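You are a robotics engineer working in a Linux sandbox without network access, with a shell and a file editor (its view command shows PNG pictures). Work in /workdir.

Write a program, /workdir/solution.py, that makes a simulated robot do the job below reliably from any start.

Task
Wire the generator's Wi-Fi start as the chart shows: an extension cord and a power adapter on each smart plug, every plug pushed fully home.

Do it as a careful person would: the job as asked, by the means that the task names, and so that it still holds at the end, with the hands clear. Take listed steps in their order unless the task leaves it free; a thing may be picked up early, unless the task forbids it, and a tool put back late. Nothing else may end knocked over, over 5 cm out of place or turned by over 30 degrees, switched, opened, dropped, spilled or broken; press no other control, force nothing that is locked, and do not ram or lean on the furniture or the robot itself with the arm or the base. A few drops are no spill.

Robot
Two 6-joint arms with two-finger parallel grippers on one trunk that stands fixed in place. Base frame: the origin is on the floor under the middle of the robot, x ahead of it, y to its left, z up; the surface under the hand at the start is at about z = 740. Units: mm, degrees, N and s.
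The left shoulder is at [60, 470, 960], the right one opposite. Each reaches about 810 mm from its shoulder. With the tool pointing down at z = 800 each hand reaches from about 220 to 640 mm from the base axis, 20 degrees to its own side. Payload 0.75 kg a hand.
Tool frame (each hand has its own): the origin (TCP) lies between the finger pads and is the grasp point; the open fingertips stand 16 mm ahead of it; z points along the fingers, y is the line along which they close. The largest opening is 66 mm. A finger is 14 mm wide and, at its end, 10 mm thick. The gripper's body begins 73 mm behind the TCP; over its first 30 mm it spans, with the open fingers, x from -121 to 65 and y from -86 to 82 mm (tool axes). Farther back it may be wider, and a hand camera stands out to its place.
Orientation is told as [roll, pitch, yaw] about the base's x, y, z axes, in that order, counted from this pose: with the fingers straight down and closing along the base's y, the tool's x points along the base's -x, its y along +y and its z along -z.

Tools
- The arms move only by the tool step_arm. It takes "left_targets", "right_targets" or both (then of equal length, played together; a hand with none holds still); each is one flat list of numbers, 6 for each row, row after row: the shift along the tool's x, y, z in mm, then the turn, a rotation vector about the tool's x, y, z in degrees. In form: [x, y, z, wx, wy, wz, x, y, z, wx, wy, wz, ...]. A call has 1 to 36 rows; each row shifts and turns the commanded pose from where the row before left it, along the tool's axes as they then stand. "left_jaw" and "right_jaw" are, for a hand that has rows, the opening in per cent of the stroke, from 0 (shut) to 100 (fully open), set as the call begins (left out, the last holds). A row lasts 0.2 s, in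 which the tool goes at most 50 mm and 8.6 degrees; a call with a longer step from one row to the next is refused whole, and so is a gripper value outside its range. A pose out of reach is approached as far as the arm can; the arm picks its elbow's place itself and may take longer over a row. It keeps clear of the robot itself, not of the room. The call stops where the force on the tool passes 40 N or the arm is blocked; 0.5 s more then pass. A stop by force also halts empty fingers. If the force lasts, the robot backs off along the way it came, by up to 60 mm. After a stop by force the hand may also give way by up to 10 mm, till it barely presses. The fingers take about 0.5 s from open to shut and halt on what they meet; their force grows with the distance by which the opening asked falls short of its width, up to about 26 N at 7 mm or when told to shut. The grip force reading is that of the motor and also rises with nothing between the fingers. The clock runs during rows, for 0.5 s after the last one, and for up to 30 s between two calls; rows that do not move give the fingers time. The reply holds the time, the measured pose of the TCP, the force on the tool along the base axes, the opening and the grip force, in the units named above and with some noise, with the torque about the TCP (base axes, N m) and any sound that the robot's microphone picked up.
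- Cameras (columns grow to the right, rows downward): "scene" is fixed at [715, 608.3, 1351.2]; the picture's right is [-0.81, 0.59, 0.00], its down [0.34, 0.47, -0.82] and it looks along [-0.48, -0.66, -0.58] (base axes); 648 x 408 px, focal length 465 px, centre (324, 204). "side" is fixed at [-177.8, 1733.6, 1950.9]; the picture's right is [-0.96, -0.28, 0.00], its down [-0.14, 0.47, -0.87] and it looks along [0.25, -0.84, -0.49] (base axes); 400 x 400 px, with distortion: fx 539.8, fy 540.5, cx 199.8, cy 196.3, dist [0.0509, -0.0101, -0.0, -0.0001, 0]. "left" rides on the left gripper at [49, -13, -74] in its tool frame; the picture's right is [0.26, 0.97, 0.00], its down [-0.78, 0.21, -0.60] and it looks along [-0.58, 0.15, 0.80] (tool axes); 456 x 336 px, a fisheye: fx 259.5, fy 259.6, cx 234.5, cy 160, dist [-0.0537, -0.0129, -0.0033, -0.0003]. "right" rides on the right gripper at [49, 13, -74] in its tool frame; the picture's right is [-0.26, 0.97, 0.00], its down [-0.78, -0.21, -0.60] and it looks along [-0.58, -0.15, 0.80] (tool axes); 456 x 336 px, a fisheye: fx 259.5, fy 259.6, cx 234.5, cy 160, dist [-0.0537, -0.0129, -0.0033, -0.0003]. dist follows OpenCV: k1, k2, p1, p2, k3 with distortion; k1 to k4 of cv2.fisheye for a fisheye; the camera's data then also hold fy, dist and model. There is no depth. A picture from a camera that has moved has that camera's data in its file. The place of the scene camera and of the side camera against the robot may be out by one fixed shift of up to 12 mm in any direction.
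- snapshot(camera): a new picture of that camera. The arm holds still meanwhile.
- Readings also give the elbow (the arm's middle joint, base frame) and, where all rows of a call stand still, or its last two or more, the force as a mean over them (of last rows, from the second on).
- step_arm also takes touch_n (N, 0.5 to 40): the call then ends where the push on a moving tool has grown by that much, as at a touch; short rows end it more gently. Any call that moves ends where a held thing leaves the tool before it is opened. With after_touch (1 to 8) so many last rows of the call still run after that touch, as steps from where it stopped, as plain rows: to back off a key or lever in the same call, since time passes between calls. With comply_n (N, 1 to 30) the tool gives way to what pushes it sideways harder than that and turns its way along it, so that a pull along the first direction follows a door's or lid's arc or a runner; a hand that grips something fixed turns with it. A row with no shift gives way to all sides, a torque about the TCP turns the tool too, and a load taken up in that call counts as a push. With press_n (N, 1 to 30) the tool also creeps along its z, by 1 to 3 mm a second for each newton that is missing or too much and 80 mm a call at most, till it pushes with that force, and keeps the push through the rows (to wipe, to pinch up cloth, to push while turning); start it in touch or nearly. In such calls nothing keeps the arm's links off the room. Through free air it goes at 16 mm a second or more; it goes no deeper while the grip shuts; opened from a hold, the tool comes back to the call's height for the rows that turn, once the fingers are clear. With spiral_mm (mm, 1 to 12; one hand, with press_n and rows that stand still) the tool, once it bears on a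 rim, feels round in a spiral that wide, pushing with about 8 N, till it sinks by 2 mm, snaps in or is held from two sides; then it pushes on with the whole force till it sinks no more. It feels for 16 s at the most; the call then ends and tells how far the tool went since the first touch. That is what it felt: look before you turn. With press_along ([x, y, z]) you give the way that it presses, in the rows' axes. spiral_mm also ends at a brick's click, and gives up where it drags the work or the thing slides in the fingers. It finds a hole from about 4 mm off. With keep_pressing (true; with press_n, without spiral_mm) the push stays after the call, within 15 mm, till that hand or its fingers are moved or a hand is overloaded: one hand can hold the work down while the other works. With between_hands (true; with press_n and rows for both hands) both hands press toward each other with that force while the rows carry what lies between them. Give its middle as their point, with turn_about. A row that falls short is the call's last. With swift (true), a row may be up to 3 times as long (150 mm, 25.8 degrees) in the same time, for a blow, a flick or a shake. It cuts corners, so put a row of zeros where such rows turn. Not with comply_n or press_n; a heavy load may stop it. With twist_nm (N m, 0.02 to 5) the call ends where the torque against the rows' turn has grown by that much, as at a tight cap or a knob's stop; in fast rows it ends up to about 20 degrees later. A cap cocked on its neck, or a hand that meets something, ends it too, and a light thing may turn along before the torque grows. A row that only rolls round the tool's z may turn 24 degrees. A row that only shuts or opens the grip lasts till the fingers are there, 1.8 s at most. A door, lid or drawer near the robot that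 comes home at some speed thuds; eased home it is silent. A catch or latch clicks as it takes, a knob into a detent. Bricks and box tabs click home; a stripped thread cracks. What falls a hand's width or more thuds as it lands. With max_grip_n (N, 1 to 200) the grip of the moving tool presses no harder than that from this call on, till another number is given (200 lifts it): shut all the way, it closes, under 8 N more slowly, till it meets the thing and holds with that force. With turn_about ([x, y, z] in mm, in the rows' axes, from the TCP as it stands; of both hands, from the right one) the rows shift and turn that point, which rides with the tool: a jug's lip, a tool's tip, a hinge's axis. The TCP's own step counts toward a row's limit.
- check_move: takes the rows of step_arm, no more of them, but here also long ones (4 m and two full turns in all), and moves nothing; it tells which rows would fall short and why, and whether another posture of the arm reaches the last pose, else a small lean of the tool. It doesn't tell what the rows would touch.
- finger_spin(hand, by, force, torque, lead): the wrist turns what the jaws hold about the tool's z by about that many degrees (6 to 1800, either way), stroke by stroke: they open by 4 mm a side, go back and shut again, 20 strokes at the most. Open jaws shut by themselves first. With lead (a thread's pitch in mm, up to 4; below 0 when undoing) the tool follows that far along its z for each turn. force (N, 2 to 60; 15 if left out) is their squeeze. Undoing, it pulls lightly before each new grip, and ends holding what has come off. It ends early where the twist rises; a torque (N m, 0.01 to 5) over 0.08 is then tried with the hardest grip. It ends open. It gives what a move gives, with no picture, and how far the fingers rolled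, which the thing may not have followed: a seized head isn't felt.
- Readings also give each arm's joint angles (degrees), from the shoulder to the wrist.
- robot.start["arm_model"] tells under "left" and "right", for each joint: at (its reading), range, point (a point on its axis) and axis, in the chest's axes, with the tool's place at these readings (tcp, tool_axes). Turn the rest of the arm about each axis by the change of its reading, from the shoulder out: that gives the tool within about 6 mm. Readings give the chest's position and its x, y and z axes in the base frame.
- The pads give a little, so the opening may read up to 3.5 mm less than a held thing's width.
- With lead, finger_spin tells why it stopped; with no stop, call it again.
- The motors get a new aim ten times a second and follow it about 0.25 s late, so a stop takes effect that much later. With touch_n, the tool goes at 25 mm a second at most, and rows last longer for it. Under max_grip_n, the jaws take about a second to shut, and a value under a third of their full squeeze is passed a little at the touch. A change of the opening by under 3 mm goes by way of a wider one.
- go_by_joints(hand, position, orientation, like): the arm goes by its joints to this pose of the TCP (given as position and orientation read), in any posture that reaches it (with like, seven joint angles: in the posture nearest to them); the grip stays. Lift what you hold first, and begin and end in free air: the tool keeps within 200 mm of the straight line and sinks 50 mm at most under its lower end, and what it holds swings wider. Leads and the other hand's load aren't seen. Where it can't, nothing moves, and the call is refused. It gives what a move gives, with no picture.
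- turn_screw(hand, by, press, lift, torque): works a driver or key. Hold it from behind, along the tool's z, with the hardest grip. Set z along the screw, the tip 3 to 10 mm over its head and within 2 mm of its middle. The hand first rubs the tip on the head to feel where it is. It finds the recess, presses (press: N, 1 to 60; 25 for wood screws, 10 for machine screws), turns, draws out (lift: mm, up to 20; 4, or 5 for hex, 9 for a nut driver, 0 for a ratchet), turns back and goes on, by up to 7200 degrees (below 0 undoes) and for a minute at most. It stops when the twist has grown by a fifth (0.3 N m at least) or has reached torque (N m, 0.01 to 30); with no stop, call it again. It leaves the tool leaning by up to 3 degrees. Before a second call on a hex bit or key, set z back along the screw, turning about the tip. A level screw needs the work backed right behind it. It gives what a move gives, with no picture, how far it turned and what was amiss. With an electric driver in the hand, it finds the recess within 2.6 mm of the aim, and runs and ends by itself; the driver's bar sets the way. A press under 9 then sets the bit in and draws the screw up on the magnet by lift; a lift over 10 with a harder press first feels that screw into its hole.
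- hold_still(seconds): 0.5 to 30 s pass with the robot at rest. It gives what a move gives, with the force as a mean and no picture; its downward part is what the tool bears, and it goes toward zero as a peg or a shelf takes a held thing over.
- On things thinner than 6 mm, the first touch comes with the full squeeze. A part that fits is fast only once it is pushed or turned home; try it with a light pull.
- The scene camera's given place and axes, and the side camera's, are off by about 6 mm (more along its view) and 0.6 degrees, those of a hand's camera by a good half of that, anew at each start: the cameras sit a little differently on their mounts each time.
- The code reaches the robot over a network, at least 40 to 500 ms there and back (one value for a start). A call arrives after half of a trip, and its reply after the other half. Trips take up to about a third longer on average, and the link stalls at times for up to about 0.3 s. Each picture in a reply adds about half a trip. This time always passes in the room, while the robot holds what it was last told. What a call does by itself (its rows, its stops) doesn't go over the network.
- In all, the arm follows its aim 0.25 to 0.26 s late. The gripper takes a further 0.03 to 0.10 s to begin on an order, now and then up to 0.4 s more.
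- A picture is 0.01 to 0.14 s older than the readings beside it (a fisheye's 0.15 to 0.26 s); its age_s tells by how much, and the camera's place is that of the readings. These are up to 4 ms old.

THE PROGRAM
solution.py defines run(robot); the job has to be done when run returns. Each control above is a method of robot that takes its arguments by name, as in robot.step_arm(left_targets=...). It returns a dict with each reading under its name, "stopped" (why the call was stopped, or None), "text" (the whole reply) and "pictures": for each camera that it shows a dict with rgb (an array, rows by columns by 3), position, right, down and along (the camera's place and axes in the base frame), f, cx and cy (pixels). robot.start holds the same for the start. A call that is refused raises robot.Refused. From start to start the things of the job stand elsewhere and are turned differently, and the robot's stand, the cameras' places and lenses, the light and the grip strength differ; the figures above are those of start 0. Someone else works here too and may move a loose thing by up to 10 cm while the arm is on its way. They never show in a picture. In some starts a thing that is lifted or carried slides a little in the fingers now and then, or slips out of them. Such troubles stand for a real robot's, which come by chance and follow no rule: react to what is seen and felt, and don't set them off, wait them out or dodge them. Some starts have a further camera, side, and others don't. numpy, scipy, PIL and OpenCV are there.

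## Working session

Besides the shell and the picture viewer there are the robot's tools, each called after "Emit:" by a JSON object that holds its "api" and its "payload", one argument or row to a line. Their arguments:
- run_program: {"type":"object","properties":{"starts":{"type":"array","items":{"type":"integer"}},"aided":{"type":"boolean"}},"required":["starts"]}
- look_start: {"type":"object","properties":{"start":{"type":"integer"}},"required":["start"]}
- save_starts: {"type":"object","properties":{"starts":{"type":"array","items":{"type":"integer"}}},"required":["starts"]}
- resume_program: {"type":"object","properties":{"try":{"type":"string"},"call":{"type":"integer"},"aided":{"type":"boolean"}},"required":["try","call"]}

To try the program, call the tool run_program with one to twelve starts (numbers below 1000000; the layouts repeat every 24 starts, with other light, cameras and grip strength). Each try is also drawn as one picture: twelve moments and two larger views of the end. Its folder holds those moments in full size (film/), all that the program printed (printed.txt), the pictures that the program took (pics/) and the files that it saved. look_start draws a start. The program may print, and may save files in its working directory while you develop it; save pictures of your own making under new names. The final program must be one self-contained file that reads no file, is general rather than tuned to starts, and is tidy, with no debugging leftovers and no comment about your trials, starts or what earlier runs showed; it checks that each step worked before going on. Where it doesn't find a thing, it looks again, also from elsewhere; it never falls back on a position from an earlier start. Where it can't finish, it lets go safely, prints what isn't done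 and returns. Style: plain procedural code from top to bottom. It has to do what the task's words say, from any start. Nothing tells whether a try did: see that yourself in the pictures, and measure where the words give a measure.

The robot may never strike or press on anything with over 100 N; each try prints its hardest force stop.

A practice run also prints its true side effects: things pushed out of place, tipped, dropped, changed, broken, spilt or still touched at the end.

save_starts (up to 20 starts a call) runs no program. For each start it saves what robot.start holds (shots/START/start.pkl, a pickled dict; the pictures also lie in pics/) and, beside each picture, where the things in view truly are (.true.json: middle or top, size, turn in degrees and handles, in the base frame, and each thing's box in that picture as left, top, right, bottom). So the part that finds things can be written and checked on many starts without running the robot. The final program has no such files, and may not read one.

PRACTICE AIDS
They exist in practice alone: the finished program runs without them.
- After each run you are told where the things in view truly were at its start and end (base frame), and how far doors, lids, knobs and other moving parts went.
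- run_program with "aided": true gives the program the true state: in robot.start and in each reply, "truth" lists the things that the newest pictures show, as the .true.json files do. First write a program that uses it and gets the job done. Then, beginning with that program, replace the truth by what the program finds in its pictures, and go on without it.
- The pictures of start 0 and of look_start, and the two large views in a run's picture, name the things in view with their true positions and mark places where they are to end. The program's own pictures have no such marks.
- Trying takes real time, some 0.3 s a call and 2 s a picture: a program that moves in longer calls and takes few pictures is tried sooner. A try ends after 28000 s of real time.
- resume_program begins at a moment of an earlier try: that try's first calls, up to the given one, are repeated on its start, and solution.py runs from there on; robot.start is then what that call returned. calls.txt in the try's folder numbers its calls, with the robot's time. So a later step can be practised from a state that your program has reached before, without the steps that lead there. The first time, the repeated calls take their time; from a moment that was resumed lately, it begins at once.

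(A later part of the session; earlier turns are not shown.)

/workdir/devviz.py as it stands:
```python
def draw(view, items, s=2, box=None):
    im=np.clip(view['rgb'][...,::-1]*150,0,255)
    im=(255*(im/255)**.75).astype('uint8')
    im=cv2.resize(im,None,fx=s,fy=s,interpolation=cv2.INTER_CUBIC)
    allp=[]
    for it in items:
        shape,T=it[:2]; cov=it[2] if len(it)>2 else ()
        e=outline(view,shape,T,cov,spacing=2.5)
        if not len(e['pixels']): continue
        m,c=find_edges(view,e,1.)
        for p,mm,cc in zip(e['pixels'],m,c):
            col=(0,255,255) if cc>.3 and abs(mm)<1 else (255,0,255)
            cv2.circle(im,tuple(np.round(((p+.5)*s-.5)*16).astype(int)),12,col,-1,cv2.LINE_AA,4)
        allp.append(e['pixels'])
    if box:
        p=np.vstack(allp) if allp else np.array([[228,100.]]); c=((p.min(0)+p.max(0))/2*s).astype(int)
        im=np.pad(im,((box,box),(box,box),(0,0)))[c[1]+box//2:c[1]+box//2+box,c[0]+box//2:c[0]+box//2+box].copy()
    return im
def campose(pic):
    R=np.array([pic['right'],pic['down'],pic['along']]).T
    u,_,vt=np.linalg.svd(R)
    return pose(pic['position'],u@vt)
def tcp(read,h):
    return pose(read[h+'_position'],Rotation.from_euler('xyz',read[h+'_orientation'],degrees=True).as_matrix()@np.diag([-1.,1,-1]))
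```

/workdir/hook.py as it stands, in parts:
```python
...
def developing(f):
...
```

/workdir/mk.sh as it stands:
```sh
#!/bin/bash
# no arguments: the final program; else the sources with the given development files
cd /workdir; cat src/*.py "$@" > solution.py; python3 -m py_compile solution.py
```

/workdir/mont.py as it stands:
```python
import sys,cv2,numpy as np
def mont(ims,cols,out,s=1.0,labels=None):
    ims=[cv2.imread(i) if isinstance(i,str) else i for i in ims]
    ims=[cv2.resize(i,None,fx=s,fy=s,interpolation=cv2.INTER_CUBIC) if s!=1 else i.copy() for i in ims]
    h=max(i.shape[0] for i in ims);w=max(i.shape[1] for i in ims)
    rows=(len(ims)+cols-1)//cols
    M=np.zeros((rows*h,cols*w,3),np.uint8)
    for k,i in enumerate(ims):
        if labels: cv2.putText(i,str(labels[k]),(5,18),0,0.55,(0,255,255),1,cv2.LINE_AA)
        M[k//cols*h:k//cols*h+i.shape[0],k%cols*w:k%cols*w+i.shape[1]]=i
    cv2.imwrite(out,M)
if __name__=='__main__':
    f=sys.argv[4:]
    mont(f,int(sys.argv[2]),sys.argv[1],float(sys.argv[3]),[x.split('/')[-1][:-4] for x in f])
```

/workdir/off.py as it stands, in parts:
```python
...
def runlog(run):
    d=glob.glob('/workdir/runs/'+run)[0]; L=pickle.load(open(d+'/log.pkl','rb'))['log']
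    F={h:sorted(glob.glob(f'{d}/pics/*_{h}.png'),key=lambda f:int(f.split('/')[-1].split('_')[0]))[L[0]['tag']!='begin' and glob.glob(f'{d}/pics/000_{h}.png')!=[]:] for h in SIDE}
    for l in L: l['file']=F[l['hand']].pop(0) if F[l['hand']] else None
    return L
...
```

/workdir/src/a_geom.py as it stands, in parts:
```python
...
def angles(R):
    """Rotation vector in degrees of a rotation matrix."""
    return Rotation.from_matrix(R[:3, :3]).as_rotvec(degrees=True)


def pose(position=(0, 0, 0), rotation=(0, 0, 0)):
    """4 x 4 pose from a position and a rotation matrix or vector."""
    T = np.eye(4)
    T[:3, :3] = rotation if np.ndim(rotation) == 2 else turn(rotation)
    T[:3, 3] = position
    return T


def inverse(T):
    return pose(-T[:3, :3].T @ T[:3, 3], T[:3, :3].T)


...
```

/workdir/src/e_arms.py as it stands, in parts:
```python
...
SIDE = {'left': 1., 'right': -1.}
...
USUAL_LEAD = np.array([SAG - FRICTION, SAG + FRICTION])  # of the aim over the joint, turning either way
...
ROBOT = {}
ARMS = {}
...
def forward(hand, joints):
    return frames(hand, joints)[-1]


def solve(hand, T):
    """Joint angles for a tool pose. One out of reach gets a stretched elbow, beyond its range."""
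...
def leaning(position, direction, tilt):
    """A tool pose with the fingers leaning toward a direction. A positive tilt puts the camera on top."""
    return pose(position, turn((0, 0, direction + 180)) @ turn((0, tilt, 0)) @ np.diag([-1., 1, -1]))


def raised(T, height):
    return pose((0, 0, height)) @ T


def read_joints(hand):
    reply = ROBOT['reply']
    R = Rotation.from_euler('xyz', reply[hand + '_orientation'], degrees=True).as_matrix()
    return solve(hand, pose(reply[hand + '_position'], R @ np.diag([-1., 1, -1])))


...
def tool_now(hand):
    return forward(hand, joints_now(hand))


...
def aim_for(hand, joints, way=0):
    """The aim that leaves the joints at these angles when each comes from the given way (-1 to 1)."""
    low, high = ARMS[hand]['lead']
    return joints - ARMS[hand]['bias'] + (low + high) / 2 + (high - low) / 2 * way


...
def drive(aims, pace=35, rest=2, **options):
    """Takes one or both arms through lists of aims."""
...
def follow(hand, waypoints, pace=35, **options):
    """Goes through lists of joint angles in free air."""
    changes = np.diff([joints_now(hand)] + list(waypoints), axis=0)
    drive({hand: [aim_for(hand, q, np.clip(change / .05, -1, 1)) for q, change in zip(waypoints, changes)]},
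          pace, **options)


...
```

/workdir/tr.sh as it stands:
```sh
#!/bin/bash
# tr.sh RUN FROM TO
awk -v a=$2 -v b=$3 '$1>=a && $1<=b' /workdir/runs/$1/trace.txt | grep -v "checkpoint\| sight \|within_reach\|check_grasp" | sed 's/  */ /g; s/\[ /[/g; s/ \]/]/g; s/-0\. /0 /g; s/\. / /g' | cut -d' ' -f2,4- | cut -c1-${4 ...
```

```bash
cd /workdir && cat > s33.py <<'E'
exec(open('off.py').read())
np.set_printoptions(precision=1,suppress=True,linewidth=200,floatmode='fixed',sign=' ')
run=sys.argv[1]; hand=sys.argv[2]; tags=sys.argv[3].split(',')
for l in runlog(run):
    if l['hand']==hand and l['tag'] in tags and int(sys.argv[4])<=l['call']<=int(sys.argv[5]):
        A=l['arms'][hand]; q=l['joints']; a,b=forward(hand,A['aim']),forward(hand,q)
        print(l['call'],l['tag'][:5],'q',q.round(),'aim-q',(A['aim']-q),'pos',a[:3,3]-b[:3,3],'rot',angles(a@inverse(b)))
E
python3 s33.py 031_start38 right look_at,check_grasp,begin 0 1100;  python3 s33.py 031_start38 right measure 196 275
```

```text
0 begin q [39.0  1.0 -5.0  0.0 95.0 39.0] aim-q [ 0.0  0.0  0.0  0.0  0.0  0.0] pos [ 0.0  0.0  0.0] rot [ 0.0  0.0  0.0]
11 look_ q [  26.0    5.0   21.0   28.0   55.0  102.0] aim-q [-0.0  0.6  0.3 -0.3 -0.1  0.9] pos [-1.0 -1.6 -6.0] rot [-0.6  1.0 -0.7]
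13 look_ q [ 22.0  36.0 -30.0   4.0  93.0  22.0] aim-q [-0.1  0.4 -0.5 -0.4  0.1 -0.1] pos [ 1.9 -1.2 -1.2] rot [-0.4 -0.1  0.1]
15 look_ q [ 24.0  41.0 -36.0  25.0  80.0 101.0] aim-q [ 0.3  0.3 -0.3 -0.1 -0.3  0.3] pos [ 0.8  2.7 -1.1] rot [ 0.0 -0.2 -0.2]
17 look_ q [ 41.0  42.0 -38.0  15.0  66.0 142.0] aim-q [ 0.3  0.4 -0.3 -0.1 -0.7  0.3] pos [ 0.7  3.8 -1.4] rot [ 0.3 -0.4 -0.1]
20 look_ q [ 12.0  15.0  25.0  35.0  50.0  81.0] aim-q [ 0.1  1.0 -0.6 -0.6 -0.5  0.5] pos [ 2.9 -0.3 -4.9] rot [-0.6  0.1 -0.1]
28 check q [ 12.0  20.0  43.0  89.0  26.0  50.0] aim-q [-0.0 -1.3  0.4 -0.1 -0.4 -0.1] pos [ 1.3 -1.2  6.2] rot [-0.2 -1.0 -0.1]
30 check q [ 30.0  36.0  11.0 -91.0  35.0 123.0] aim-q [-0.0  0.3  0.0 -0.5  0.3  0.0] pos [ 0.2 -1.2 -1.9] rot [-0.6 -0.0  0.1]
48 look_ q [ 26.0  47.0 -31.0  26.0  65.0 108.0] aim-q [-0.1  0.2  1.2  0.3 -1.1 -0.4] pos [-1.4 -1.7 -8.2] rot [-0.1  0.3 -0.3]
56 check q [ 26.0  46.0 -10.0  43.0  39.0 102.0] aim-q [-0.0 -2.2  0.6  0.1 -0.1 -0.4] pos [  3.3   1.4  19.3] rot [ 0.7 -1.8  0.2]
58 check q [ 36.0  40.0   1.0 -80.0  41.0 114.0] aim-q [-0.0  0.8  0.3 -0.8 -0.2  0.8] pos [-1.5 -1.1 -8.2] rot [-0.4  0.4  0.2]
80 look_ q [ 19.0   7.0  36.0  35.0  45.0  85.0] aim-q [ 0.1  0.7 -0.4 -0.7 -0.3  0.6] pos [ 1.9 -0.7 -3.1] rot [-0.6  0.1 -0.1]
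90 check q [  22.0   16.0   51.0  103.0   23.0   44.0] aim-q [-0.0 -1.6  0.9  0.7 -0.4 -0.9] pos [-0.6 -2.0  6.1] rot [-0.1 -1.1 -0.1]
105 check q [ 32.0  54.0 -27.0  39.0  51.0 102.0] aim-q [-0.0 -0.3  1.1  0.6 -1.0 -0.7] pos [-0.6 -1.3 -2.3] rot [ 0.2 -0.3 -0.3]
290 look_ q [ 36.0  56.0 -51.0  23.0  71.0 121.0] aim-q [-0.1 -1.4  3.4  0.2 -1.6 -0.8] pos [-3.0 -3.7 -3.6] rot [-0.2  0.2 -0.1]
317 look_ q [ 35.0  56.0 -51.0  23.0  71.0 120.0] aim-q [ 0.2 -1.7  3.8  0.2 -2.0 -0.4] pos [-4.7 -1.4 -2.5] rot [ 0.0  0.1 -0.3]
344 look_ q [ 62.0  48.0 -41.0 -15.0  71.0  55.0] aim-q [-0.0 -1.1  2.5  0.1 -1.4  0.3] pos [-2.5 -2.9 -2.1] rot [ 0.2  0.2  0.0]
361 look_ q [  42.0   25.0    5.0   28.0   44.0  115.0] aim-q [-0.4  0.2  0.5  0.5 -0.5 -0.5] pos [ 1.6 -2.5 -3.2] rot [ 0.1  0.1 -0.4]
373 check q [ 42.0  34.0  13.0  51.0  30.0  92.0] aim-q [-0.1 -2.5  1.5  1.3 -0.4 -1.3] pos [ 0.4 -0.8 15.6] rot [ 1.3 -1.2 -0.3]
388 check q [ 62.0  43.0  -7.0  22.0  25.0 147.0] aim-q [ 0.0 -0.1  1.3  1.1 -0.7 -0.6] pos [-3.6 -4.5 -5.6] rot [-0.3  0.7 -0.3]
439 look_ q [ 31.0  35.0 -10.0  29.0  55.0 107.0] aim-q [-0.3  0.1  0.3 -0.1 -0.4 -0.3] pos [ 1.5 -2.7 -2.8] rot [-0.2 -0.2 -0.1]
449 check q [ 31.0  39.0   5.0  55.0  31.0  93.0] aim-q [-0.3 -2.8  1.7  1.0 -0.3 -1.3] pos [ 0.3 -2.2 17.9] rot [ 0.9 -1.5 -0.0]
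470 check q [ 33.0  51.0 -26.0  40.0  51.0 101.0] aim-q [-0.2 -0.6  1.9  0.3 -0.7 -0.3] pos [-2.8 -5.0 -3.6] rot [-0.3  0.5 -0.5]
519 look_ q [ 28.0  38.0 -18.0  27.0  59.0 107.0] aim-q [-0.0 -0.6  1.0 -0.1 -0.4 -0.2] pos [-2.2 -2.0 -0.1] rot [-0.2 -0.1  0.1]
529 check q [26.0 45.0 -9.0 44.0 48.0 87.0] aim-q [-0.2 -2.9  1.8  0.3 -0.4 -0.7] pos [ 0.8 -2.3 19.1] rot [ 0.7 -1.7  0.0]
546 check q [ 32.0  46.0 -16.0  42.0  48.0  98.0] aim-q [-0.2 -0.7  2.5  0.8 -1.2 -0.8] pos [-5.1 -5.5 -5.2] rot [-0.2  0.4 -0.7]
593 look_ q [  35.0   26.0    5.0   29.0   48.0  109.0] aim-q [ 0.1  0.2 -0.2 -0.6 -0.3  0.4] pos [ 1.9 -0.1 -0.9] rot [-0.3 -0.4 -0.1]
605 check q [ 32.0  38.0   7.0  51.0  45.0  73.0] aim-q [-0.3 -2.8  1.5  0.4 -0.3 -0.4] pos [ 1.4 -1.8 16.9] rot [ 0.9 -1.4 -0.4]
620 check q [ 49.0  29.0  23.0  65.0  18.0  91.0] aim-q [-0.0  0.0  1.3  1.3 -0.5 -1.1] pos [-4.0 -6.5 -6.0] rot [-0.7  0.5 -0.4]
810 look_ q [ 53.0  26.0  -8.0  20.0  54.0 135.0] aim-q [ 0.1 -0.5  0.8  0.4 -0.8 -0.3] pos [-1.3 -0.3  1.1] rot [ 0.5 -0.2 -0.0]
813 look_ q [  37.0    5.0   24.0   29.0   50.0  111.0] aim-q [-0.1  0.0  0.1  0.0 -0.5  0.0] pos [ 1.6 -0.3 -0.5] rot [ 0.1 -0.3 -0.3]
816 look_ q [ 8.0 -7.0 38.0 32.0 59.0 82.0] aim-q [-0.7  0.1 -0.3 -0.9  0.6 -0.2] pos [ 0.3 -5.0 -0.3] rot [-0.6  0.2  0.2]
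818 look_ q [ 42.0  51.0 -51.0  12.0  68.0 154.0] aim-q [ 0.0 -1.9  3.1 -0.0 -1.4 -0.1] pos [-3.1 -2.9  3.3] rot [ 0.1 -0.2 -0.2]
821 look_ q [ 25.0  33.0 -20.0  27.0  68.0 106.0] aim-q [-0.3 -0.4  0.5 -0.2  0.2 -0.4] pos [-0.5 -4.3 -0.1] rot [-0.3  0.0  0.1]
824 look_ q [ 5.0 24.0 -5.0 29.0 71.0 86.0] aim-q [-0.6 -0.0  0.2 -0.3  0.1 -0.5] pos [-0.1 -5.5 -1.3] rot [-0.3 -0.0  0.0]
851 look_ q [ 53.0  27.0  -9.0  20.0  54.0 134.0] aim-q [ 0.0 -0.6  1.1  0.2 -0.9 -0.3] pos [-1.3 -1.2  0.5] rot [ 0.4 -0.3 -0.1]
854 look_ q [  37.0    6.0   23.0   29.0   49.0  111.0] aim-q [-0.2 -0.7  0.8 -0.3 -0.4 -0.1] pos [-1.1 -3.7  0.1] rot [-0.2 -0.4 -0.1]
857 look_ q [ 8.0 -7.0 38.0 32.0 59.0 82.0] aim-q [-0.8  0.1 -0.1 -0.5  0.6 -0.3] pos [ 0.1 -4.6 -0.6] rot [-0.3  0.3  0.1]
859 look_ q [ 42.0  51.0 -52.0  12.0  70.0 155.0] aim-q [-0.0 -2.4  4.5  0.3 -2.5 -0.5] pos [-3.6 -3.1  1.1] rot [ 0.4 -0.2 -0.0]
862 look_ q [ 25.0  34.0 -21.0  27.0  69.0 107.0] aim-q [-0.3 -0.8  1.4 -0.0 -0.4 -0.7] pos [-2.0 -4.7  0.3] rot [-0.1 -0.1  0.1]
865 look_ q [ 5.0 25.0 -5.0 29.0 71.0 86.0] aim-q [-0.6 -0.4  0.3 -0.5  0.2 -0.3] pos [-0.9 -6.0  1.1] rot [-0.4 -0.1 -0.0]
892 look_ q [ 53.0  27.0  -9.0  20.0  53.0 134.0] aim-q [ 0.1 -0.8  1.3  0.2 -0.6 -0.0] pos [-2.8 -2.6  0.6] rot [ 0.1  0.0 -0.1]
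895 look_ q [  37.0    5.0   24.0   29.0   50.0  111.0] aim-q [-0.0  0.0  0.2 -0.3 -0.5  0.1] pos [ 1.3 -1.1 -1.4] rot [-0.2 -0.4 -0.2]
898 look_ q [ 8.0 -7.0 38.0 32.0 59.0 82.0] aim-q [-0.7 -0.2 -0.0 -0.6  0.7 -0.1] pos [-1.1 -4.6  0.4] rot [-0.4  0.3  0.1]
900 look_ q [ 42.0  50.0 -50.0  12.0  68.0 155.0] aim-q [-0.0 -1.5  2.5  0.2 -1.3 -0.4] pos [-2.1 -2.2  1.7] rot [ 0.2 -0.2  0.1]
903 look_ q [ 24.0  34.0 -21.0  27.0  69.0 107.0] aim-q [-0.3 -1.2  2.0 -0.3 -0.8 -0.6] pos [-2.7 -5.3  0.0] rot [-0.3 -0.4 -0.0]
906 look_ q [ 5.0 24.0 -5.0 29.0 71.0 86.0] aim-q [-0.9  0.0 -0.2 -0.4  0.3 -0.6] pos [ 1.7 -7.9  0.0] rot [-0.3 -0.2 -0.1]
933 look_ q [ 53.0  27.0  -9.0  20.0  54.0 134.0] aim-q [ 0.4 -0.8  0.9 -0.1 -0.7  0.3] pos [-3.4 -0.1  2.6] rot [ 0.3 -0.4 -0.1]
936 look_ q [  37.0    5.0   24.0   29.0   49.0  111.0] aim-q [-0.2 -0.1  0.3 -0.1 -0.3 -0.3] pos [ 0.9 -2.1 -1.0] rot [-0.1 -0.2 -0.1]
939 look_ q [ 8.0 -6.0 38.0 32.0 59.0 82.0] aim-q [-0.9 -0.1 -0.1 -0.6  0.6 -0.5] pos [ 0.1 -5.5  0.1] rot [-0.4  0.1  0.1]
941 look_ q [ 42.0  51.0 -52.0  12.0  69.0 155.0] aim-q [-0.2 -2.0  3.8  0.3 -1.9 -0.6] pos [-2.0 -4.4  0.8] rot [ 0.2 -0.2 -0.0]
944 look_ q [ 24.0  33.0 -20.0  27.0  69.0 106.0] aim-q [-0.1 -0.7  1.2 -0.1 -0.3 -0.4] pos [-2.8 -3.0 -0.4] rot [-0.2  0.0  0.1]
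947 look_ q [ 5.0 25.0 -5.0 29.0 71.0 86.0] aim-q [-0.8 -0.5  0.5 -0.8 -0.1 -0.4] pos [-0.5 -8.9  0.4] rot [-0.7 -0.3 -0.2]
974 look_ q [ 53.0  27.0  -8.0  20.0  53.0 134.0] aim-q [ 0.0 -0.6  0.7  0.2 -0.6 -0.2] pos [-0.9 -0.6  1.7] rot [ 0.4 -0.3 -0.1]
977 look_ q [  37.0    5.0   23.0   28.0   49.0  111.0] aim-q [-0.5 -0.2  0.4  0.2 -0.2 -0.8] pos [ 1.3 -3.2 -0.3] rot [ 0.1 -0.2 -0.0]
980 look_ q [ 8.0 -7.0 38.0 32.0 59.0 82.0] aim-q [-0.6 -0.1 -0.3 -0.8  0.8  0.1] pos [ 0.3 -4.6  1.0] rot [-0.5  0.2  0.1]
982 look_ q [ 42.0  51.0 -51.0  12.0  69.0 155.0] aim-q [-0.3 -2.3  3.6  0.2 -1.5 -0.5] pos [-1.3 -6.0  4.3] rot [ 0.2 -0.2 -0.2]
985 look_ q [ 24.0  33.0 -19.0  27.0  68.0 106.0] aim-q [-0.3 -0.3  0.1 -0.3  0.4 -0.1] pos [ 0.1 -3.5  1.2] rot [-0.3  0.0  0.0]
988 look_ q [ 5.0 24.0 -5.0 29.0 71.0 86.0] aim-q [-0.8 -0.2  0.1 -0.5  0.2 -0.5] pos [ 0.6 -7.6  0.5] rot [-0.4 -0.2 -0.1]
1015 look_ q [ 53.0  27.0  -9.0  20.0  54.0 134.0] aim-q [ 0.2 -0.9  1.6  0.2 -1.2 -0.1] pos [-3.2 -1.6  0.1] rot [ 0.4 -0.3 -0.2]
1018 look_ q [  37.0    5.0   23.0   29.0   49.0  111.0] aim-q [-0.5 -0.4  0.4 -0.2 -0.1 -0.3] pos [ 1.4 -4.0  0.6] rot [-0.1 -0.3 -0.1]
1021 look_ q [ 8.0 -7.0 38.0 32.0 59.0 82.0] aim-q [-0.8 -0.0 -0.5 -1.0  1.0  0.1] pos [ 1.0 -5.5  1.4] rot [-0.6  0.2  0.1]
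1023 look_ q [ 42.0  50.0 -51.0  12.0  68.0 155.0] aim-q [-0.3 -1.7  2.9  0.1 -1.4 -0.4] pos [-0.7 -4.9  1.9] rot [ 0.1 -0.1 -0.2]
1026 look_ q [ 25.0  34.0 -20.0  27.0  68.0 107.0] aim-q [-0.5 -0.9  1.1 -0.1  0.1 -0.5] pos [-1.1 -6.4  2.0] rot [-0.2 -0.1 -0.0]
1029 look_ q [ 5.0 25.0 -5.0 29.0 71.0 86.0] aim-q [-0.9 -0.4  0.3 -0.5  0.2 -0.5] pos [-0.2 -8.8  0.8] rot [-0.4 -0.1 -0.2]
1056 look_ q [ 54.0  27.0  -9.0  20.0  54.0 135.0] aim-q [-0.2 -1.2  1.7  0.5 -0.9 -0.8] pos [-1.1 -4.2  2.2] rot [ 0.5 -0.3  0.0]
1059 look_ q [  37.0    5.0   24.0   29.0   49.0  111.0] aim-q [-0.6 -0.4  0.3 -0.3  0.0 -0.2] pos [ 2.1 -4.4  0.7] rot [-0.2 -0.3 -0.2]
1062 look_ q [ 9.0 -7.0 38.0 32.0 59.0 82.0] aim-q [-1.1 -0.1 -0.1 -0.6  0.8 -0.4] pos [-0.1 -6.8  0.0] rot [-0.4  0.3 -0.0]
1064 look_ q [ 42.0  51.0 -52.0  12.0  69.0 155.0] aim-q [-0.5 -2.5  4.1  0.4 -1.7 -1.0] pos [-0.8 -7.5  3.5] rot [ 0.2 -0.2  0.1]
1067 look_ q [ 25.0  33.0 -20.0  27.0  68.0 107.0] aim-q [-0.7 -0.7  0.7 -0.1  0.3 -0.6] pos [ 0.3 -6.6  2.3] rot [-0.1 -0.1 -0.0]
1070 look_ q [ 5.0 25.0 -5.0 29.0 71.0 86.0] aim-q [-0.9 -0.2 -0.1 -0.6  0.5 -0.3] pos [ 0.5 -8.8  1.3] rot [-0.5 -0.0 -0.2]
196 measu q [ 34.0  56.0 -31.0  42.0  49.0 103.0] aim-q [ 0.0 -0.6  0.9  0.7 -0.7 -1.0] pos [-0.2  0.1  2.5] rot [ 0.4 -0.5  0.1]
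199 measu q [ 34.0  56.0 -30.0  43.0  49.0 102.0] aim-q [-0.0 -0.5  0.7  0.4 -0.6 -0.5] pos [ 0.5 -0.0  2.5] rot [ 0.3 -0.4 -0.2]
202 measu q [ 34.0  56.0 -30.0  43.0  48.0 102.0] aim-q [ 0.1 -0.6  0.3  0.0 -0.2 -0.5] pos [ 0.0  0.8  4.1] rot [ 0.2 -0.6  0.3]
205 measu q [ 35.0  56.0 -31.0  42.0  49.0 103.0] aim-q [ 1.0 -0.6  0.9  1.3 -0.8 -1.1] pos [-8.2  9.2  2.9] rot [ 0.9 -0.3  0.8]
209 measu q [ 35.0  56.0 -30.0  43.0  48.0 102.0] aim-q [-0.0 -0.7  0.9  0.5 -0.5 -0.9] pos [-0.4 -0.4  3.2] rot [ 0.3 -0.5  0.2]
212 measu q [ 34.0  56.0 -30.0  42.0  48.0 102.0] aim-q [ 0.0 -0.9  0.9  0.6 -0.5 -0.6] pos [-0.0  0.4  5.2] rot [ 0.5 -0.5 -0.1]
215 measu q [ 34.0  56.0 -30.0  43.0  48.0 101.0] aim-q [ 0.0 -0.9  0.6 -0.0 -0.3 -0.4] pos [ 0.6  0.1  6.3] rot [ 0.2 -0.7  0.2]
218 measu q [ 35.0  56.0 -30.0  42.0  48.0 102.0] aim-q [-0.1 -1.0  0.7  0.5 -0.3 -0.8] pos [ 1.5  0.0  8.1] rot [ 0.6 -0.8  0.1]
221 measu q [ 34.0  56.0 -29.0  42.0  48.0 102.0] aim-q [-0.0 -1.2  0.3  0.3 -0.2 -0.3] pos [  2.5   1.6  11.6] rot [ 0.7 -1.0 -0.0]
224 measu q [ 34.0  56.0 -30.0  42.0  48.0 102.0] aim-q [-0.0 -1.1  1.2  0.9 -0.7 -0.9] pos [-0.2  0.3  6.5] rot [ 0.7 -0.6 -0.1]
227 measu q [ 34.0  56.0 -29.0  43.0  48.0 101.0] aim-q [-0.0 -1.1  0.3  0.2 -0.3 -0.4] pos [  2.6   1.1  10.6] rot [ 0.7 -1.0 -0.0]
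230 measu q [ 34.0  56.0 -30.0  43.0  48.0 102.0] aim-q [ 0.1 -1.2  1.2  0.4 -0.7 -0.8] pos [-0.2  0.1  6.7] rot [ 0.4 -0.8  0.1]
233 measu q [ 35.0  56.0 -30.0  42.0  48.0 102.0] aim-q [-0.1 -1.1  1.1  0.9 -0.5 -1.1] pos [ 0.1 -0.2  6.7] rot [ 0.7 -0.6  0.1]
236 measu q [ 35.0  56.0 -31.0  42.0  49.0 103.0] aim-q [ 0.9 -0.9  1.5  1.5 -1.1 -1.1] pos [-7.5  7.8  4.4] rot [ 1.0 -0.3  0.4]
240 measu q [ 34.0  56.0 -31.0  42.0  49.0 102.0] aim-q [ 0.1 -0.8  1.6  0.7 -1.0 -0.8] pos [-2.2 -0.5  0.7] rot [ 0.2 -0.3 -0.2]
243 measu q [ 35.0  56.0 -31.0  42.0  49.0 103.0] aim-q [-0.0 -1.0  1.6  0.7 -0.9 -1.3] pos [-1.3 -1.3  2.3] rot [ 0.3 -0.6  0.1]
246 measu q [ 34.0  56.0 -30.0  42.0  48.0 102.0] aim-q [-0.1 -1.1  1.0  0.4 -0.3 -0.7] pos [-0.1 -0.6  6.5] rot [ 0.4 -0.5  0.1]
249 measu q [ 34.0  56.0 -30.0  42.0  49.0 102.0] aim-q [ 0.0 -1.2  1.4  0.3 -0.7 -0.4] pos [-0.6 -0.7  5.8] rot [ 0.2 -0.5 -0.2]
252 measu q [ 35.0  56.0 -32.0  41.0  49.0 104.0] aim-q [ 0.9 -1.2  2.0  1.7 -1.3 -1.5] pos [-8.6  7.4  4.1] rot [ 1.1 -0.4  0.6]
256 measu q [ 35.0  56.0 -31.0  41.0  49.0 103.0] aim-q [-0.0 -1.2  2.0  0.9 -1.1 -1.1] pos [-1.8 -1.6  3.3] rot [ 0.4 -0.4 -0.2]
259 measu q [ 35.0  56.0 -30.0  42.0  48.0 102.0] aim-q [-0.0 -1.4  1.5  0.8 -0.7 -1.0] pos [-0.6 -0.5  7.5] rot [ 0.6 -0.7 -0.0]
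262 measu q [ 34.0  56.0 -30.0  42.0  48.0 102.0] aim-q [-0.0 -1.3  1.6  0.6 -0.8 -1.0] pos [-1.1 -1.1  5.7] rot [ 0.4 -0.6  0.0]
265 measu q [ 35.0  56.0 -31.0  42.0  48.0 102.0] aim-q [-0.1 -1.5  2.0  0.8 -1.0 -1.0] pos [-0.7 -1.9  6.2] rot [ 0.5 -0.6 -0.3]
268 measu q [ 35.0  56.0 -30.0  41.0  48.0 103.0] aim-q [-0.1 -1.3  1.4  0.7 -0.5 -1.0] pos [-0.9 -0.9  7.2] rot [ 0.5 -0.5  0.1]
271 measu q [ 35.0  56.0 -31.0  42.0  49.0 103.0] aim-q [-0.1 -1.2  1.9  0.8 -1.0 -1.2] pos [-1.4 -1.8  3.4] rot [ 0.4 -0.5 -0.1]
```

```bash
cd /workdir && python3 s33.py 031_start55 right look_at,check_grasp,begin 0 1100 | cut -c1-160;  python3 s33.py 031_start59 left look_at,check_grasp,begin 300 1100 | cut -c1-160
```

```text
0 begin q [25.0 -5.0 19.0  0.0 76.0 24.0] aim-q [ 0.0  0.0  0.0  0.0  0.0  0.0] pos [ 0.0  0.0  0.0] rot [ 0.0  0.0  0.0]
11 look_ q [  26.0    5.0   21.0   27.0   56.0  102.0] aim-q [ 0.2  0.5  0.6  0.2 -0.4  0.3] pos [-2.5  0.4 -6.1] rot [-0.2  0.8 -0.4]
13 look_ q [ 22.0  36.0 -30.0   4.0  93.0  22.0] aim-q [-0.2  0.2 -0.3 -0.2  0.0 -0.4] pos [ 1.8 -1.8 -0.3] rot [-0.1 -0.1  0.2]
15 look_ q [ 24.0  41.0 -37.0  24.0  80.0 101.0] aim-q [ 0.1  0.2  0.0  0.5 -0.8  0.1] pos [ 1.1  3.6 -0.7] rot [ 0.7 -0.3 -0.3]
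17 look_ q [ 41.0  43.0 -39.0  15.0  66.0 142.0] aim-q [ 0.3 -0.0  0.1  0.0 -0.8  0.4] pos [-0.6  3.5  0.5] rot [ 0.5 -0.3 -0.3]
20 look_ q [  8.0   7.0  37.0  38.0  50.0  77.0] aim-q [ 0.4  0.5 -0.3 -0.2 -0.6  0.4] pos [ 1.9  1.0 -2.4] rot [-0.4 -0.1 -0.0]
28 check q [  6.0  16.0  51.0  88.0  33.0  42.0] aim-q [-0.1 -0.8  0.3 -0.5  0.2  0.3] pos [-0.7 -0.4  3.6] rot [ 0.1 -0.4  0.1]
30 check q [ -10.0   30.0   24.0   96.0   45.0 -129.0] aim-q [-0.4  0.3 -0.3 -0.1  0.2 -0.5] pos [ 1.3 -3.2 -0.9] rot [-0.2 -0.3  0.1]
48 look_ q [14.0 35.0 -8.0 31.0 62.0 95.0] aim-q [ 0.0  0.4  0.4  0.2 -0.5 -0.5] pos [-1.1 -0.3 -5.1] rot [-0.0  0.1  0.1]
61 look_ q [  7.0  19.0  19.0  35.0  55.0  81.0] aim-q [-0.4 -1.3 -0.1  0.0  0.7 -0.2] pos [ 1.0 -1.5  9.8] rot [ 0.4 -0.9  0.1]
69 check q [  8.0  23.0  38.0  84.0  28.0  60.0] aim-q [ 0.1 -1.6  0.6 -0.1  0.1  0.1] pos [-0.6  0.8  8.4] rot [ 0.3 -0.8  0.1]
71 check q [ 31.0  32.0  18.0 -82.0  48.0 132.0] aim-q [ 0.2  0.6  0.1 -0.4 -0.1  0.3] pos [-1.1  1.3 -5.2] rot [-0.3  0.4  0.4]
91 look_ q [16.0 -2.0 48.0 39.0 45.0 83.0] aim-q [ 0.2  0.6  0.4 -0.1 -0.1  0.1] pos [-4.3 -0.7 -4.9] rot [-0.4  1.0  0.2]
104 look_ q [16.0 -3.0 48.0 40.0 45.0 82.0] aim-q [-0.5 -0.7  0.3  0.4  0.4 -0.6] pos [-0.5 -1.4  2.7] rot [ 0.5 -0.2 -0.1]
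112 check q [ 12.0  13.0  57.0  87.0  35.0  39.0] aim-q [-0.3 -1.0  0.5  0.3  0.3 -0.4] pos [-0.1 -0.6  4.3] rot [ 0.4 -0.7 -0.1]
129 check q [ 24.0  28.0  24.0  57.0  46.0  63.0] aim-q [-0.1  0.4  0.3  0.2  0.1 -0.3] pos [-2.5 -1.5 -3.4] rot [-0.1  0.6 -0.1]
160 look_ q [  38.0   19.0   16.0   32.0   45.0  112.0] aim-q [ 0.2  0.8 -1.1 -0.0 -0.0  0.2] pos [ 3.1  4.3 -1.0] rot [ 0.1 -0.1  0.1]
168 check q [ 36.0  29.0  24.0  70.0  31.0  74.0] aim-q [-0.2 -2.0  0.6  0.6  0.6 -0.5] pos [  0.9   1.2  14.0] rot [ 1.3 -0.8  0.1]
185 check q [ 53.0  23.0  29.0  69.0  25.0  87.0] aim-q [-0.1  0.2  0.6  1.2 -0.1 -1.2] pos [-1.3 -2.7 -3.5] rot [-0.1  0.3 -0.1]
219 look_ q [ 31.0  35.0 -12.0  29.0  58.0 112.0] aim-q [ 0.3  0.0 -0.2  0.1 -0.3 -0.1] pos [ 0.1  2.9  1.0] rot [ 0.2 -0.4  0.2]
238 look_ q [ 17.0  23.0  10.0  34.0  56.0  93.0] aim-q [ 0.3  0.7 -0.7  0.1 -0.3 -0.0] pos [ 3.1  2.9 -1.7] rot [ 0.1 -0.3  0.1]
248 check q [ 15.0  33.0  16.0  52.0  45.0  74.0] aim-q [ 0.2 -2.0  0.8  0.6  0.0 -0.5] pos [-0.1  2.7 12.9] rot [ 0.7 -1.4  0.2]
266 check q [ 33.0  26.0  28.0  64.0  27.0  85.0] aim-q [ 0.1  0.4  0.6  0.9 -0.4 -0.7] pos [-3.5 -1.8 -5.1] rot [-0.3  0.5 -0.3]
296 look_ q [ 38.0  49.0 -34.0  17.0  57.0 150.0] aim-q [ 0.3 -0.2  0.1  0.2 -0.8 -0.1] pos [-0.1  3.8  2.3] rot [ 0.6 -0.6  0.1]
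315 look_ q [ 36.0  34.0  -9.0  28.0  55.0 116.0] aim-q [ 0.5 -0.1  0.4  0.3 -1.1  0.3] pos [-1.5  4.4  0.1] rot [ 0.4 -0.5 -0.3]
325 check q [33.0 42.0 -1.0 53.0 43.0 87.0] aim-q [ 0.1 -2.6  1.0  0.9 -0.2 -0.5] pos [  1.7   2.6  20.2] rot [ 1.5 -1.5 -0.3]
340 check q [ 29.0  46.0 -13.0  46.0  56.0  84.0] aim-q [ 0.1  0.1  0.4  0.8 -0.5 -0.3] pos [-0.9  1.4 -1.7] rot [ 0.4  0.2 -0.5]
323 look_ q [ -35.0   43.0  -22.0  -22.0   57.0 -118.0] aim-q [ 0.1 -1.4 -0.7  0.4  0.9  0.0] pos [ 3.1 -0.8 17.7] rot [-0.5 -1.3 -0.4]
341 look_ q [ -35.0   42.0  -22.0  -23.0   57.0 -117.0] aim-q [-0.3  0.9 -1.3  1.0  0.3 -0.7] pos [ 2.8 -2.1 -2.5] rot [ 0.6 -0.4 -0.1]
350 check q [-45.0  41.0  -2.0  12.0  23.0 160.0] aim-q [ 0.1 -1.8 -0.6  0.1  0.6  0.4] pos [ 5.7 -4.2 20.8] rot [-1.0 -1.5 -0.3]
369 look_ q [ -48.0   51.0  -41.0  -16.0   62.0 -133.0] aim-q [ 0.9  1.0  0.2  0.0  0.1 -0.3] pos [  5.9   8.5 -12.8] rot [ 1.0  1.0  1.1]
387 look_ q [ -48.0   49.0  -36.0  -17.0   59.0 -133.0] aim-q [ 0.9  1.3 -0.6  0.3  0.6 -0.6] pos [  6.6   7.4 -10.9] rot [ 1.1  0.9  1.1]
409 look_ q [ -47.0   46.0  -29.0  -18.0   56.0 -132.0] aim-q [ 0.7  1.0 -0.2  0.3  0.1 -0.6] pos [  5.0   6.0 -10.1] rot [ 0.9  0.6  1.1]
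426 look_ q [ -43.0   37.0  -14.0  -21.0   51.0 -125.0] aim-q [ 0.9 -1.0 -0.4  0.4  0.4 -0.5] pos [  9.1   4.7  11.7] rot [-0.5 -0.8  1.1]
442 look_ q [ -43.0   38.0  -14.0  -21.0   51.0 -124.0] aim-q [ 0.6  1.2 -0.4  0.8  0.1 -1.1] pos [  4.8   5.5 -10.5] rot [ 1.1  0.6  1.2]
463 look_ q [-60.0  51.0 -38.0  13.0  53.0 152.0] aim-q [ 1.0  1.7 -1.5 -0.5  1.2  0.5] pos [  8.3   6.1 -11.0] rot [ 1.1  0.9  0.9]
483 look_ q [ -51.0   27.0    5.0  -21.0   41.0 -129.0] aim-q [ 1.2  1.2 -0.1 -0.2  0.1  0.3] pos [  7.3   7.4 -10.5] rot [ 0.8  0.9  1.1]
498 look_ q [ -35.0   19.0   18.0  -30.0   42.0 -106.0] aim-q [ 1.0 -0.7  0.1  1.4  0.4 -1.4] pos [ 5.0  8.5  3.3] rot [ 0.7 -0.2  1.2]
508 check q [-43.0  49.0 -20.0  -5.0  85.0 -20.0] aim-q [ 0.9 -1.7  1.1  0.2  0.5 -0.5] pos [  2.9   7.3  10.0] rot [ 0.2 -0.2  1.2]
510 check q [ -35.0   38.0   10.0  112.0   29.0 -137.0] aim-q [ 1.0  0.8  0.2 -1.4  0.3  2.2] pos [ 1.6 13.3 -9.8] rot [ 1.8  1.0  1.1]
542 look_ q [ -62.0   46.0  -31.0  -12.0   53.0 -149.0] aim-q [ 0.8  1.6 -0.4 -0.5  0.7 -0.2] pos [  4.7   5.7 -15.6] rot [ 1.4  1.4  0.9]
557 look_ q [ -60.0   45.0  -28.0  -13.0   52.0 -146.0] aim-q [ 1.1  1.1 -0.7 -0.6  0.8 -0.5] pos [ 8.2  5.6 -8.6] rot [ 0.7  1.3  1.5]
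565 check q [ -62.0   47.0  -12.0  -20.0   22.0 -151.0] aim-q [ 0.9 -1.6  0.8 -0.2 -0.0 -0.4] pos [  8.3   3.8  12.3] rot [-0.9  0.0  1.4]
567 check q [ -40.0   42.0   -2.0   88.0   30.0 -116.0] aim-q [ 1.0  0.6  0.6 -0.0  0.2  0.9] pos [ 1.7 12.6 -9.7] rot [ 1.6  0.9  0.6]
669 look_ q [ -28.0   35.0  -10.0  -26.0   55.0 -106.0] aim-q [ 1.1  1.8 -1.3  0.9  0.7 -1.1] pos [  7.7   9.8 -11.5] rot [ 1.2  1.1  1.5]
693 look_ q [ -30.0   29.0    2.0  -27.0   50.0 -105.0] aim-q [ 0.9  1.7 -1.3  1.0  0.6 -1.4] pos [ 7.4  7.2 -9.2] rot [ 1.1  1.0  1.4]
717 look_ q [-14.0  30.0   0.0 -28.0  58.0 -90.0] aim-q [ 0.7  2.0 -1.6  1.8  0.3 -1.7] pos [  6.5   9.4 -11.1] rot [ 1.6  1.0  1.3]
737 look_ q [-14.0  30.0   0.0 -28.0  58.0 -91.0] aim-q [ 1.0  1.7 -1.3  1.6  0.4 -1.7] pos [ 6.4 11.2 -9.9] rot [ 1.5  1.1  1.6]
767 look_ q [-15.0  29.0   0.0 -27.0  57.0 -92.0] aim-q [ 1.3  1.6 -1.0  1.6  0.4 -1.2] pos [  5.4  13.7 -10.6] rot [ 1.5  1.1  1.4]
787 look_ q [-14.0  29.0   1.0 -28.0  56.0 -91.0] aim-q [ 1.1  1.8 -1.5  1.9  0.5 -1.6] pos [  7.0  12.7 -10.2] rot [ 1.6  1.0  1.5]
817 look_ q [-15.0  29.0   0.0 -28.0  57.0 -92.0] aim-q [ 0.9  1.7 -1.4  1.9  0.2 -2.0] pos [ 7.1 11.3 -9.6] rot [ 1.7  0.9  1.7]
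835 look_ q [-15.0  30.0   0.0 -27.0  57.0 -92.0] aim-q [ 1.2  1.5 -1.0  1.6  0.1 -1.3] pos [ 6.4 13.2 -9.9] rot [ 1.5  0.8  1.5]
865 look_ q [ -30.0   28.0    2.0  -26.0   50.0 -106.0] aim-q [ 1.0  1.5 -0.5  1.0  0.0 -1.0] pos [  6.0   9.3 -11.1] rot [ 1.2  0.9  1.4]
889 look_ q [ -30.0   29.0    2.0  -27.0   51.0 -105.0] aim-q [ 1.2  1.4 -0.4  1.1 -0.2 -1.0] pos [  7.2  11.0 -11.5] rot [ 1.3  0.7  1.6]
913 look_ q [ -30.0   29.0    2.0  -27.0   51.0 -105.0] aim-q [ 1.2  1.7 -0.9  1.2  0.1 -1.2] pos [  8.5   9.8 -10.9] rot [ 1.3  0.7  1.6]
```

```bash
cd /workdir && cat > t3.py <<'E'
def run(robot):
    ROBOT.update(robot=robot, reply=robot.start)
    for hand in SIDE: ARMS[hand] = {'aim': read_joints(hand), 'bias': np.zeros(6), 'holds': None, 'grasp': None, 'lead': USUAL_LEAD}
    np.set_printoptions(precision=2, floatmode='fixed', sign=' ')
    h = 'right'; T = leaning((517, -63, 850), 90, 35); d = np.array((0, 1., 0))
    follow('left', [solve('left', leaning((330, 330, 930), -90, 35))])
    follow(h, [solve(h, raised(T, 60)), solve(h, T)])
    q = solve(h, T); rate = solve(h, pose(d) @ T) - q; way = np.where(rate < 0, -1., 1.)
    back = way * np.maximum(5 * abs(rate), (.3, .3, .3, .8, .5, .8)); print(q, rate)
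    def trial(label, aims, n=10, **k):
        R = []
        for i in range(n):
            drive({h: aims}, **k); R.append(np.r_[ARMS[h]['aim'] - read_joints(h), tool_now(h)[:3, 3] - T[:3, 3]])
        R = np.array(R); print(label, 'mean', R.mean(0), 'sd', R.std(0)); print('   q5', R[:, 4], 'z', R[:, 8])
    cur = [aim_for(h, q - back, -way)] * 2 + [aim_for(h, q - back * t, way) for t in (1, .7, .4, .15, 0)]
    trial('current', cur, pace=12)
    trial('rest6', cur, pace=12, rest=6)
    trial('still', cur[-1:], pace=12)
    trial('coarse', [aim_for(h, q - back, -way)] * 2 + [aim_for(h, q - back * t, way) for t in (1, .5, 0)], pace=12)
    trial('fine', [aim_for(h, q - back, -way)] * 2 + [aim_for(h, q - back * t, way) for t in (1, .8, .6, .45, .3, .2, .12, .06, .02, 0)], pace=12)
    trial('far', [aim_for(h, q - 2 * back, -way)] * 2 + [aim_for(h, q - back * t, way) for t in (2, 1.5, 1, .7, .4, .15, 0)], pace=12)
    trial('current', cur, pace=12)
    print(ROBOT['reply']['text'])
run = developing(run)
E
./mk.sh hook.py t3.py; ./tr.sh 031_start59 321 372 170 | grep -v "run_up\|fit m"
```

```text
321 join orange socket 0 red smart plug [0 0 0.]/180
321 park right
321 find left orange socket
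321 glance left orange socket [490.1 80.9 750.5] 0 200
323 park left
324 pick right red smart plug
324 find right red smart plug
324 glance right red smart plug [451.2 -79.4 756.5] 0 200
326 take right red smart plug G((-18.5, 5.1) f0 s0 t35) True
335 before shutting: miss (base) [-2.1 1.2 0.4] F [-2.4 -2.2 1.7]
337 opening 61.1
338 pads [-15 4.9 -2.] lean 35
338 stand_by [483 84 759.]/-36
339 pick left orange socket 0
339 find left orange socket
339 glance left orange socket [488.7 80 750.5] 0 200
341 take left orange socket G((-14, 0) f0 s0 t29) True
347 before shutting: miss (base) [-3.2 1.8 -0.] F [-7.3 6.3 8.4]
349 opening 25.8
350 pads [-18.6 0.1 1.] lean 29
350 meeting orange socket [0 0 0.]/180
350 meet [459 12 798.]/-67 [487 -65 795.]/114
354 TEXT ['stopped in row 9 (right hand): the arm was blocked; the commanded pose is now the measured one']
354 TROUBLE stopped in row 9 (right hand): the arm was blocked; the commanded pose is now the measured one
354 recover
356 lay_down right
356 put_down right [427 -99 756.]/91
358 let_go right
360 park right
361 TEXT ['heard: thud']
362 lay_down left
362 put_down left [458 -26 750.]/-71
364 let_go left
366 park left
367 join orange socket 0 red smart plug [0 0 0.]/180
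367 park right
367 find left orange socket
367 glance left orange socket [448.2 -25.3 754.6] 0 200
369 park left
370 pick right red smart plug
370 find right red smart plug
370 glance right red smart plug [421.1 -122.5 755.9] 0 200
372 fetch red smart plug  0 right
372 take right red smart plug G((-18.5, 5.1) f0 s0 t39) True
```

Emit:
{"api": "run_program", "payload": {
  "starts": [38]
}}

```text
start 38: the program ran to its end; ended at 208 s after 72 calls; force stops 0; side effects: none; picture: runs/032_start38/film.png
truly, at the start (base frame, mm): short orange extension cord middle [474.0, 167.0, 745.0]; short orange cord socket middle [379.0, 47.0, 750.0], turned 153.0 degrees; short orange cord plug middle [429.0, 13.0, 750.0], turned 153.0 degrees; short green extension cord middle [393.0, 331.0, 745.0]; short green cord socket middle [339.0, 188.0, 750.0], turned 171.0 degrees; short green cord plug middle [397.0, 171.0, 750.0], turned 170.0 degrees; adapter lead middle [464.0, -297.0, 743.0]; power adapter middle [475.0, -122.0, 755.0], turned -14.0 degrees; barrel plug middle [538.0, -136.0, 746.0], turned -14.0 degrees; adapter lead middle [295.0, -436.0, 741.0]; power adapter middle [350.0, -269.0, 755.0], turned -29.0 degrees; barrel plug middle [407.0, -298.0, 746.0], turned -29.0 degrees; green taped smart plug middle [512.0, 59.0, 755.0], turned 178.0 degrees; red taped smart plug middle [608.0, 18.0, 755.0], turned -177.0 degrees
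truly, at the end (base frame, mm): short orange extension cord middle [474.0, 167.0, 745.0]; short orange cord socket middle [379.0, 47.0, 750.0], turned 153.0 degrees; short orange cord plug middle [429.0, 13.0, 750.0], turned 153.0 degrees; short green extension cord middle [393.0, 331.0, 745.0]; short green cord socket middle [339.0, 188.0, 750.0], turned 171.0 degrees; short green cord plug middle [397.0, 171.0, 750.0], turned 170.0 degrees; adapter lead middle [464.0, -297.0, 743.0]; power adapter middle [475.0, -122.0, 755.0], turned -14.0 degrees; barrel plug middle [538.0, -136.0, 746.0], turned -14.0 degrees; adapter lead middle [295.0, -436.0, 741.0]; power adapter middle [350.0, -269.0, 755.0], turned -29.0 degrees; barrel plug middle [407.0, -298.0, 746.0], turned -29.0 degrees; green taped smart plug middle [512.0, 59.0, 755.0], turned 178.0 degrees; red taped smart plug middle [608.0, 18.0, 755.0], turned -177.0 degrees; wiring chart middle [772.0, 4.0, 873.0], turned -93.0 degrees
  q5 [ 0.20 -0.08  0.23 -0.26 -0.19  0.30  0.22  0.05 -0.44 -0.26] z [ 0.60 -0.80 -2.90 -0.70 -3.50 -5.00 -3.60 -3.40 -1.80 -4.20]
rest6 mean [ 0.12  0.14 -0.58 -0.11  0.02  0.20 -2.80 -0.61 -4.33] sd [ 0.06  0.06  0.31  0.14  0.28  0.17  0.43  0.66  1.83]
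   q5 [ 0.32 -0.05  0.35  0.16 -0.32 -0.32 -0.44  0.12  0.02  0.36] z [-5.70 -5.30 -7.00 -4.80 -1.30 -1.80 -2.50 -3.50 -5.60 -5.80]
still mean [ 0.04  0.08 -0.73 -0.16  0.40  0.28 -2.82  0.01 -5.55] sd [ 0.02  0.03  0.07  0.02  0.03  0.02  0.04  0.27  0.07]
   q5 [ 0.39  0.37  0.50  0.40  0.40  0.39  0.39  0.39  0.40  0.39] z [-5.70 -5.60 -5.50 -5.50 -5.50 -5.50 -5.50 -5.50 -5.60 -5.60]
coarse mean [ 0.22  0.24 -0.91 -0.28  0.12  0.60 -3.00 -1.69 -4.89] sd [ 0.04  0.07  0.34  0.09  0.23  0.22  0.64  0.66  1.25]
   q5 [ 0.10 -0.14  0.36  0.32 -0.21  0.10 -0.14  0.31  0.04  0.48] z [-5.40 -3.20 -5.80 -5.30 -2.80 -4.70 -4.00 -5.10 -5.20 -7.40]
fine mean [ 0.34  0.14 -0.66 -0.14 -0.07  0.70 -1.88 -2.52 -4.73] sd [ 0.05  0.09  0.15  0.15  0.16  0.18  0.52  0.40  1.31]
   q5 [-0.17 -0.16  0.15 -0.12 -0.26 -0.21 -0.02 -0.18  0.17  0.14] z [-3.00 -4.00 -6.10 -3.90 -3.90 -3.90 -4.40 -4.40 -7.30 -6.40]
far mean [ 0.36  0.10 -0.57 -0.14 -0.13  0.78 -1.67 -2.51 -4.61] sd [ 0.06  0.09  0.18  0.28  0.09  0.24  0.44  0.60  0.25]
   q5 [-0.11 -0.13 -0.03  0.03 -0.07 -0.15 -0.29 -0.20 -0.16 -0.20] z [-4.90 -4.80 -4.60 -4.70 -4.30 -4.30 -4.80 -5.00 -4.40 -4.30]
current mean [ 0.27 -0.11 -0.68 -0.11 -0.15  0.69 -3.10 -2.45 -7.50] sd [ 0.03  0.09  0.38  0.14  0.26  0.21  0.94  0.68  2.17]
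   q5 [-0.21 -0.42 -0.71  0.04 -0.09 -0.21 -0.19  0.22  0.14 -0.08] z [ -4.70  -4.50  -4.70  -8.40  -7.20  -7.20  -9.30 -10.90 -10.00  -8.10]
time: 207.5
left_position: [328.4, 330.2, 937.4]
left_orientation: [-1.8, 36.0, 89.4]
left_force: [0.6, 0.1, 0.8]
left_mean force: [0.02, -0.03, -0.1]
left_torque: [-0.02, -0.02, 0.01]
left_opening: 66.0
left_finger_force: 0.1
left_joint angles: [4.8, -8.4, 0.0, 132.2, 42.8, 59.3, 71.1]
left_elbow: [75.1, 472.7, 1267.3]
right_position: [514.0, -65.7, 841.9]
right_orientation: [-0.8, 34.4, -90.0]
right_force: [-4.7, -3.8, -0.1]
right_mean force: [-4.95, -3.12, 0.35]
right_torque: [0.05, -0.06, -0.09]
right_opening: 65.9
right_finger_force: 0.1
right_joint angles: [32.5, 48.0, 0.0, 63.5, 36.3, 55.0, 104.4]
right_elbow: [283.0, -330.4, 1116.6]
right joints allow a turn about the tool's z of: [70.0, -280.0]
chest position: [0.2, 0.1, 960.1]
chest axes: [[1.0, 0.0, 0.0], [0.0, 1.0, 0.0], [0.0, 0.0, 1.0]]
```

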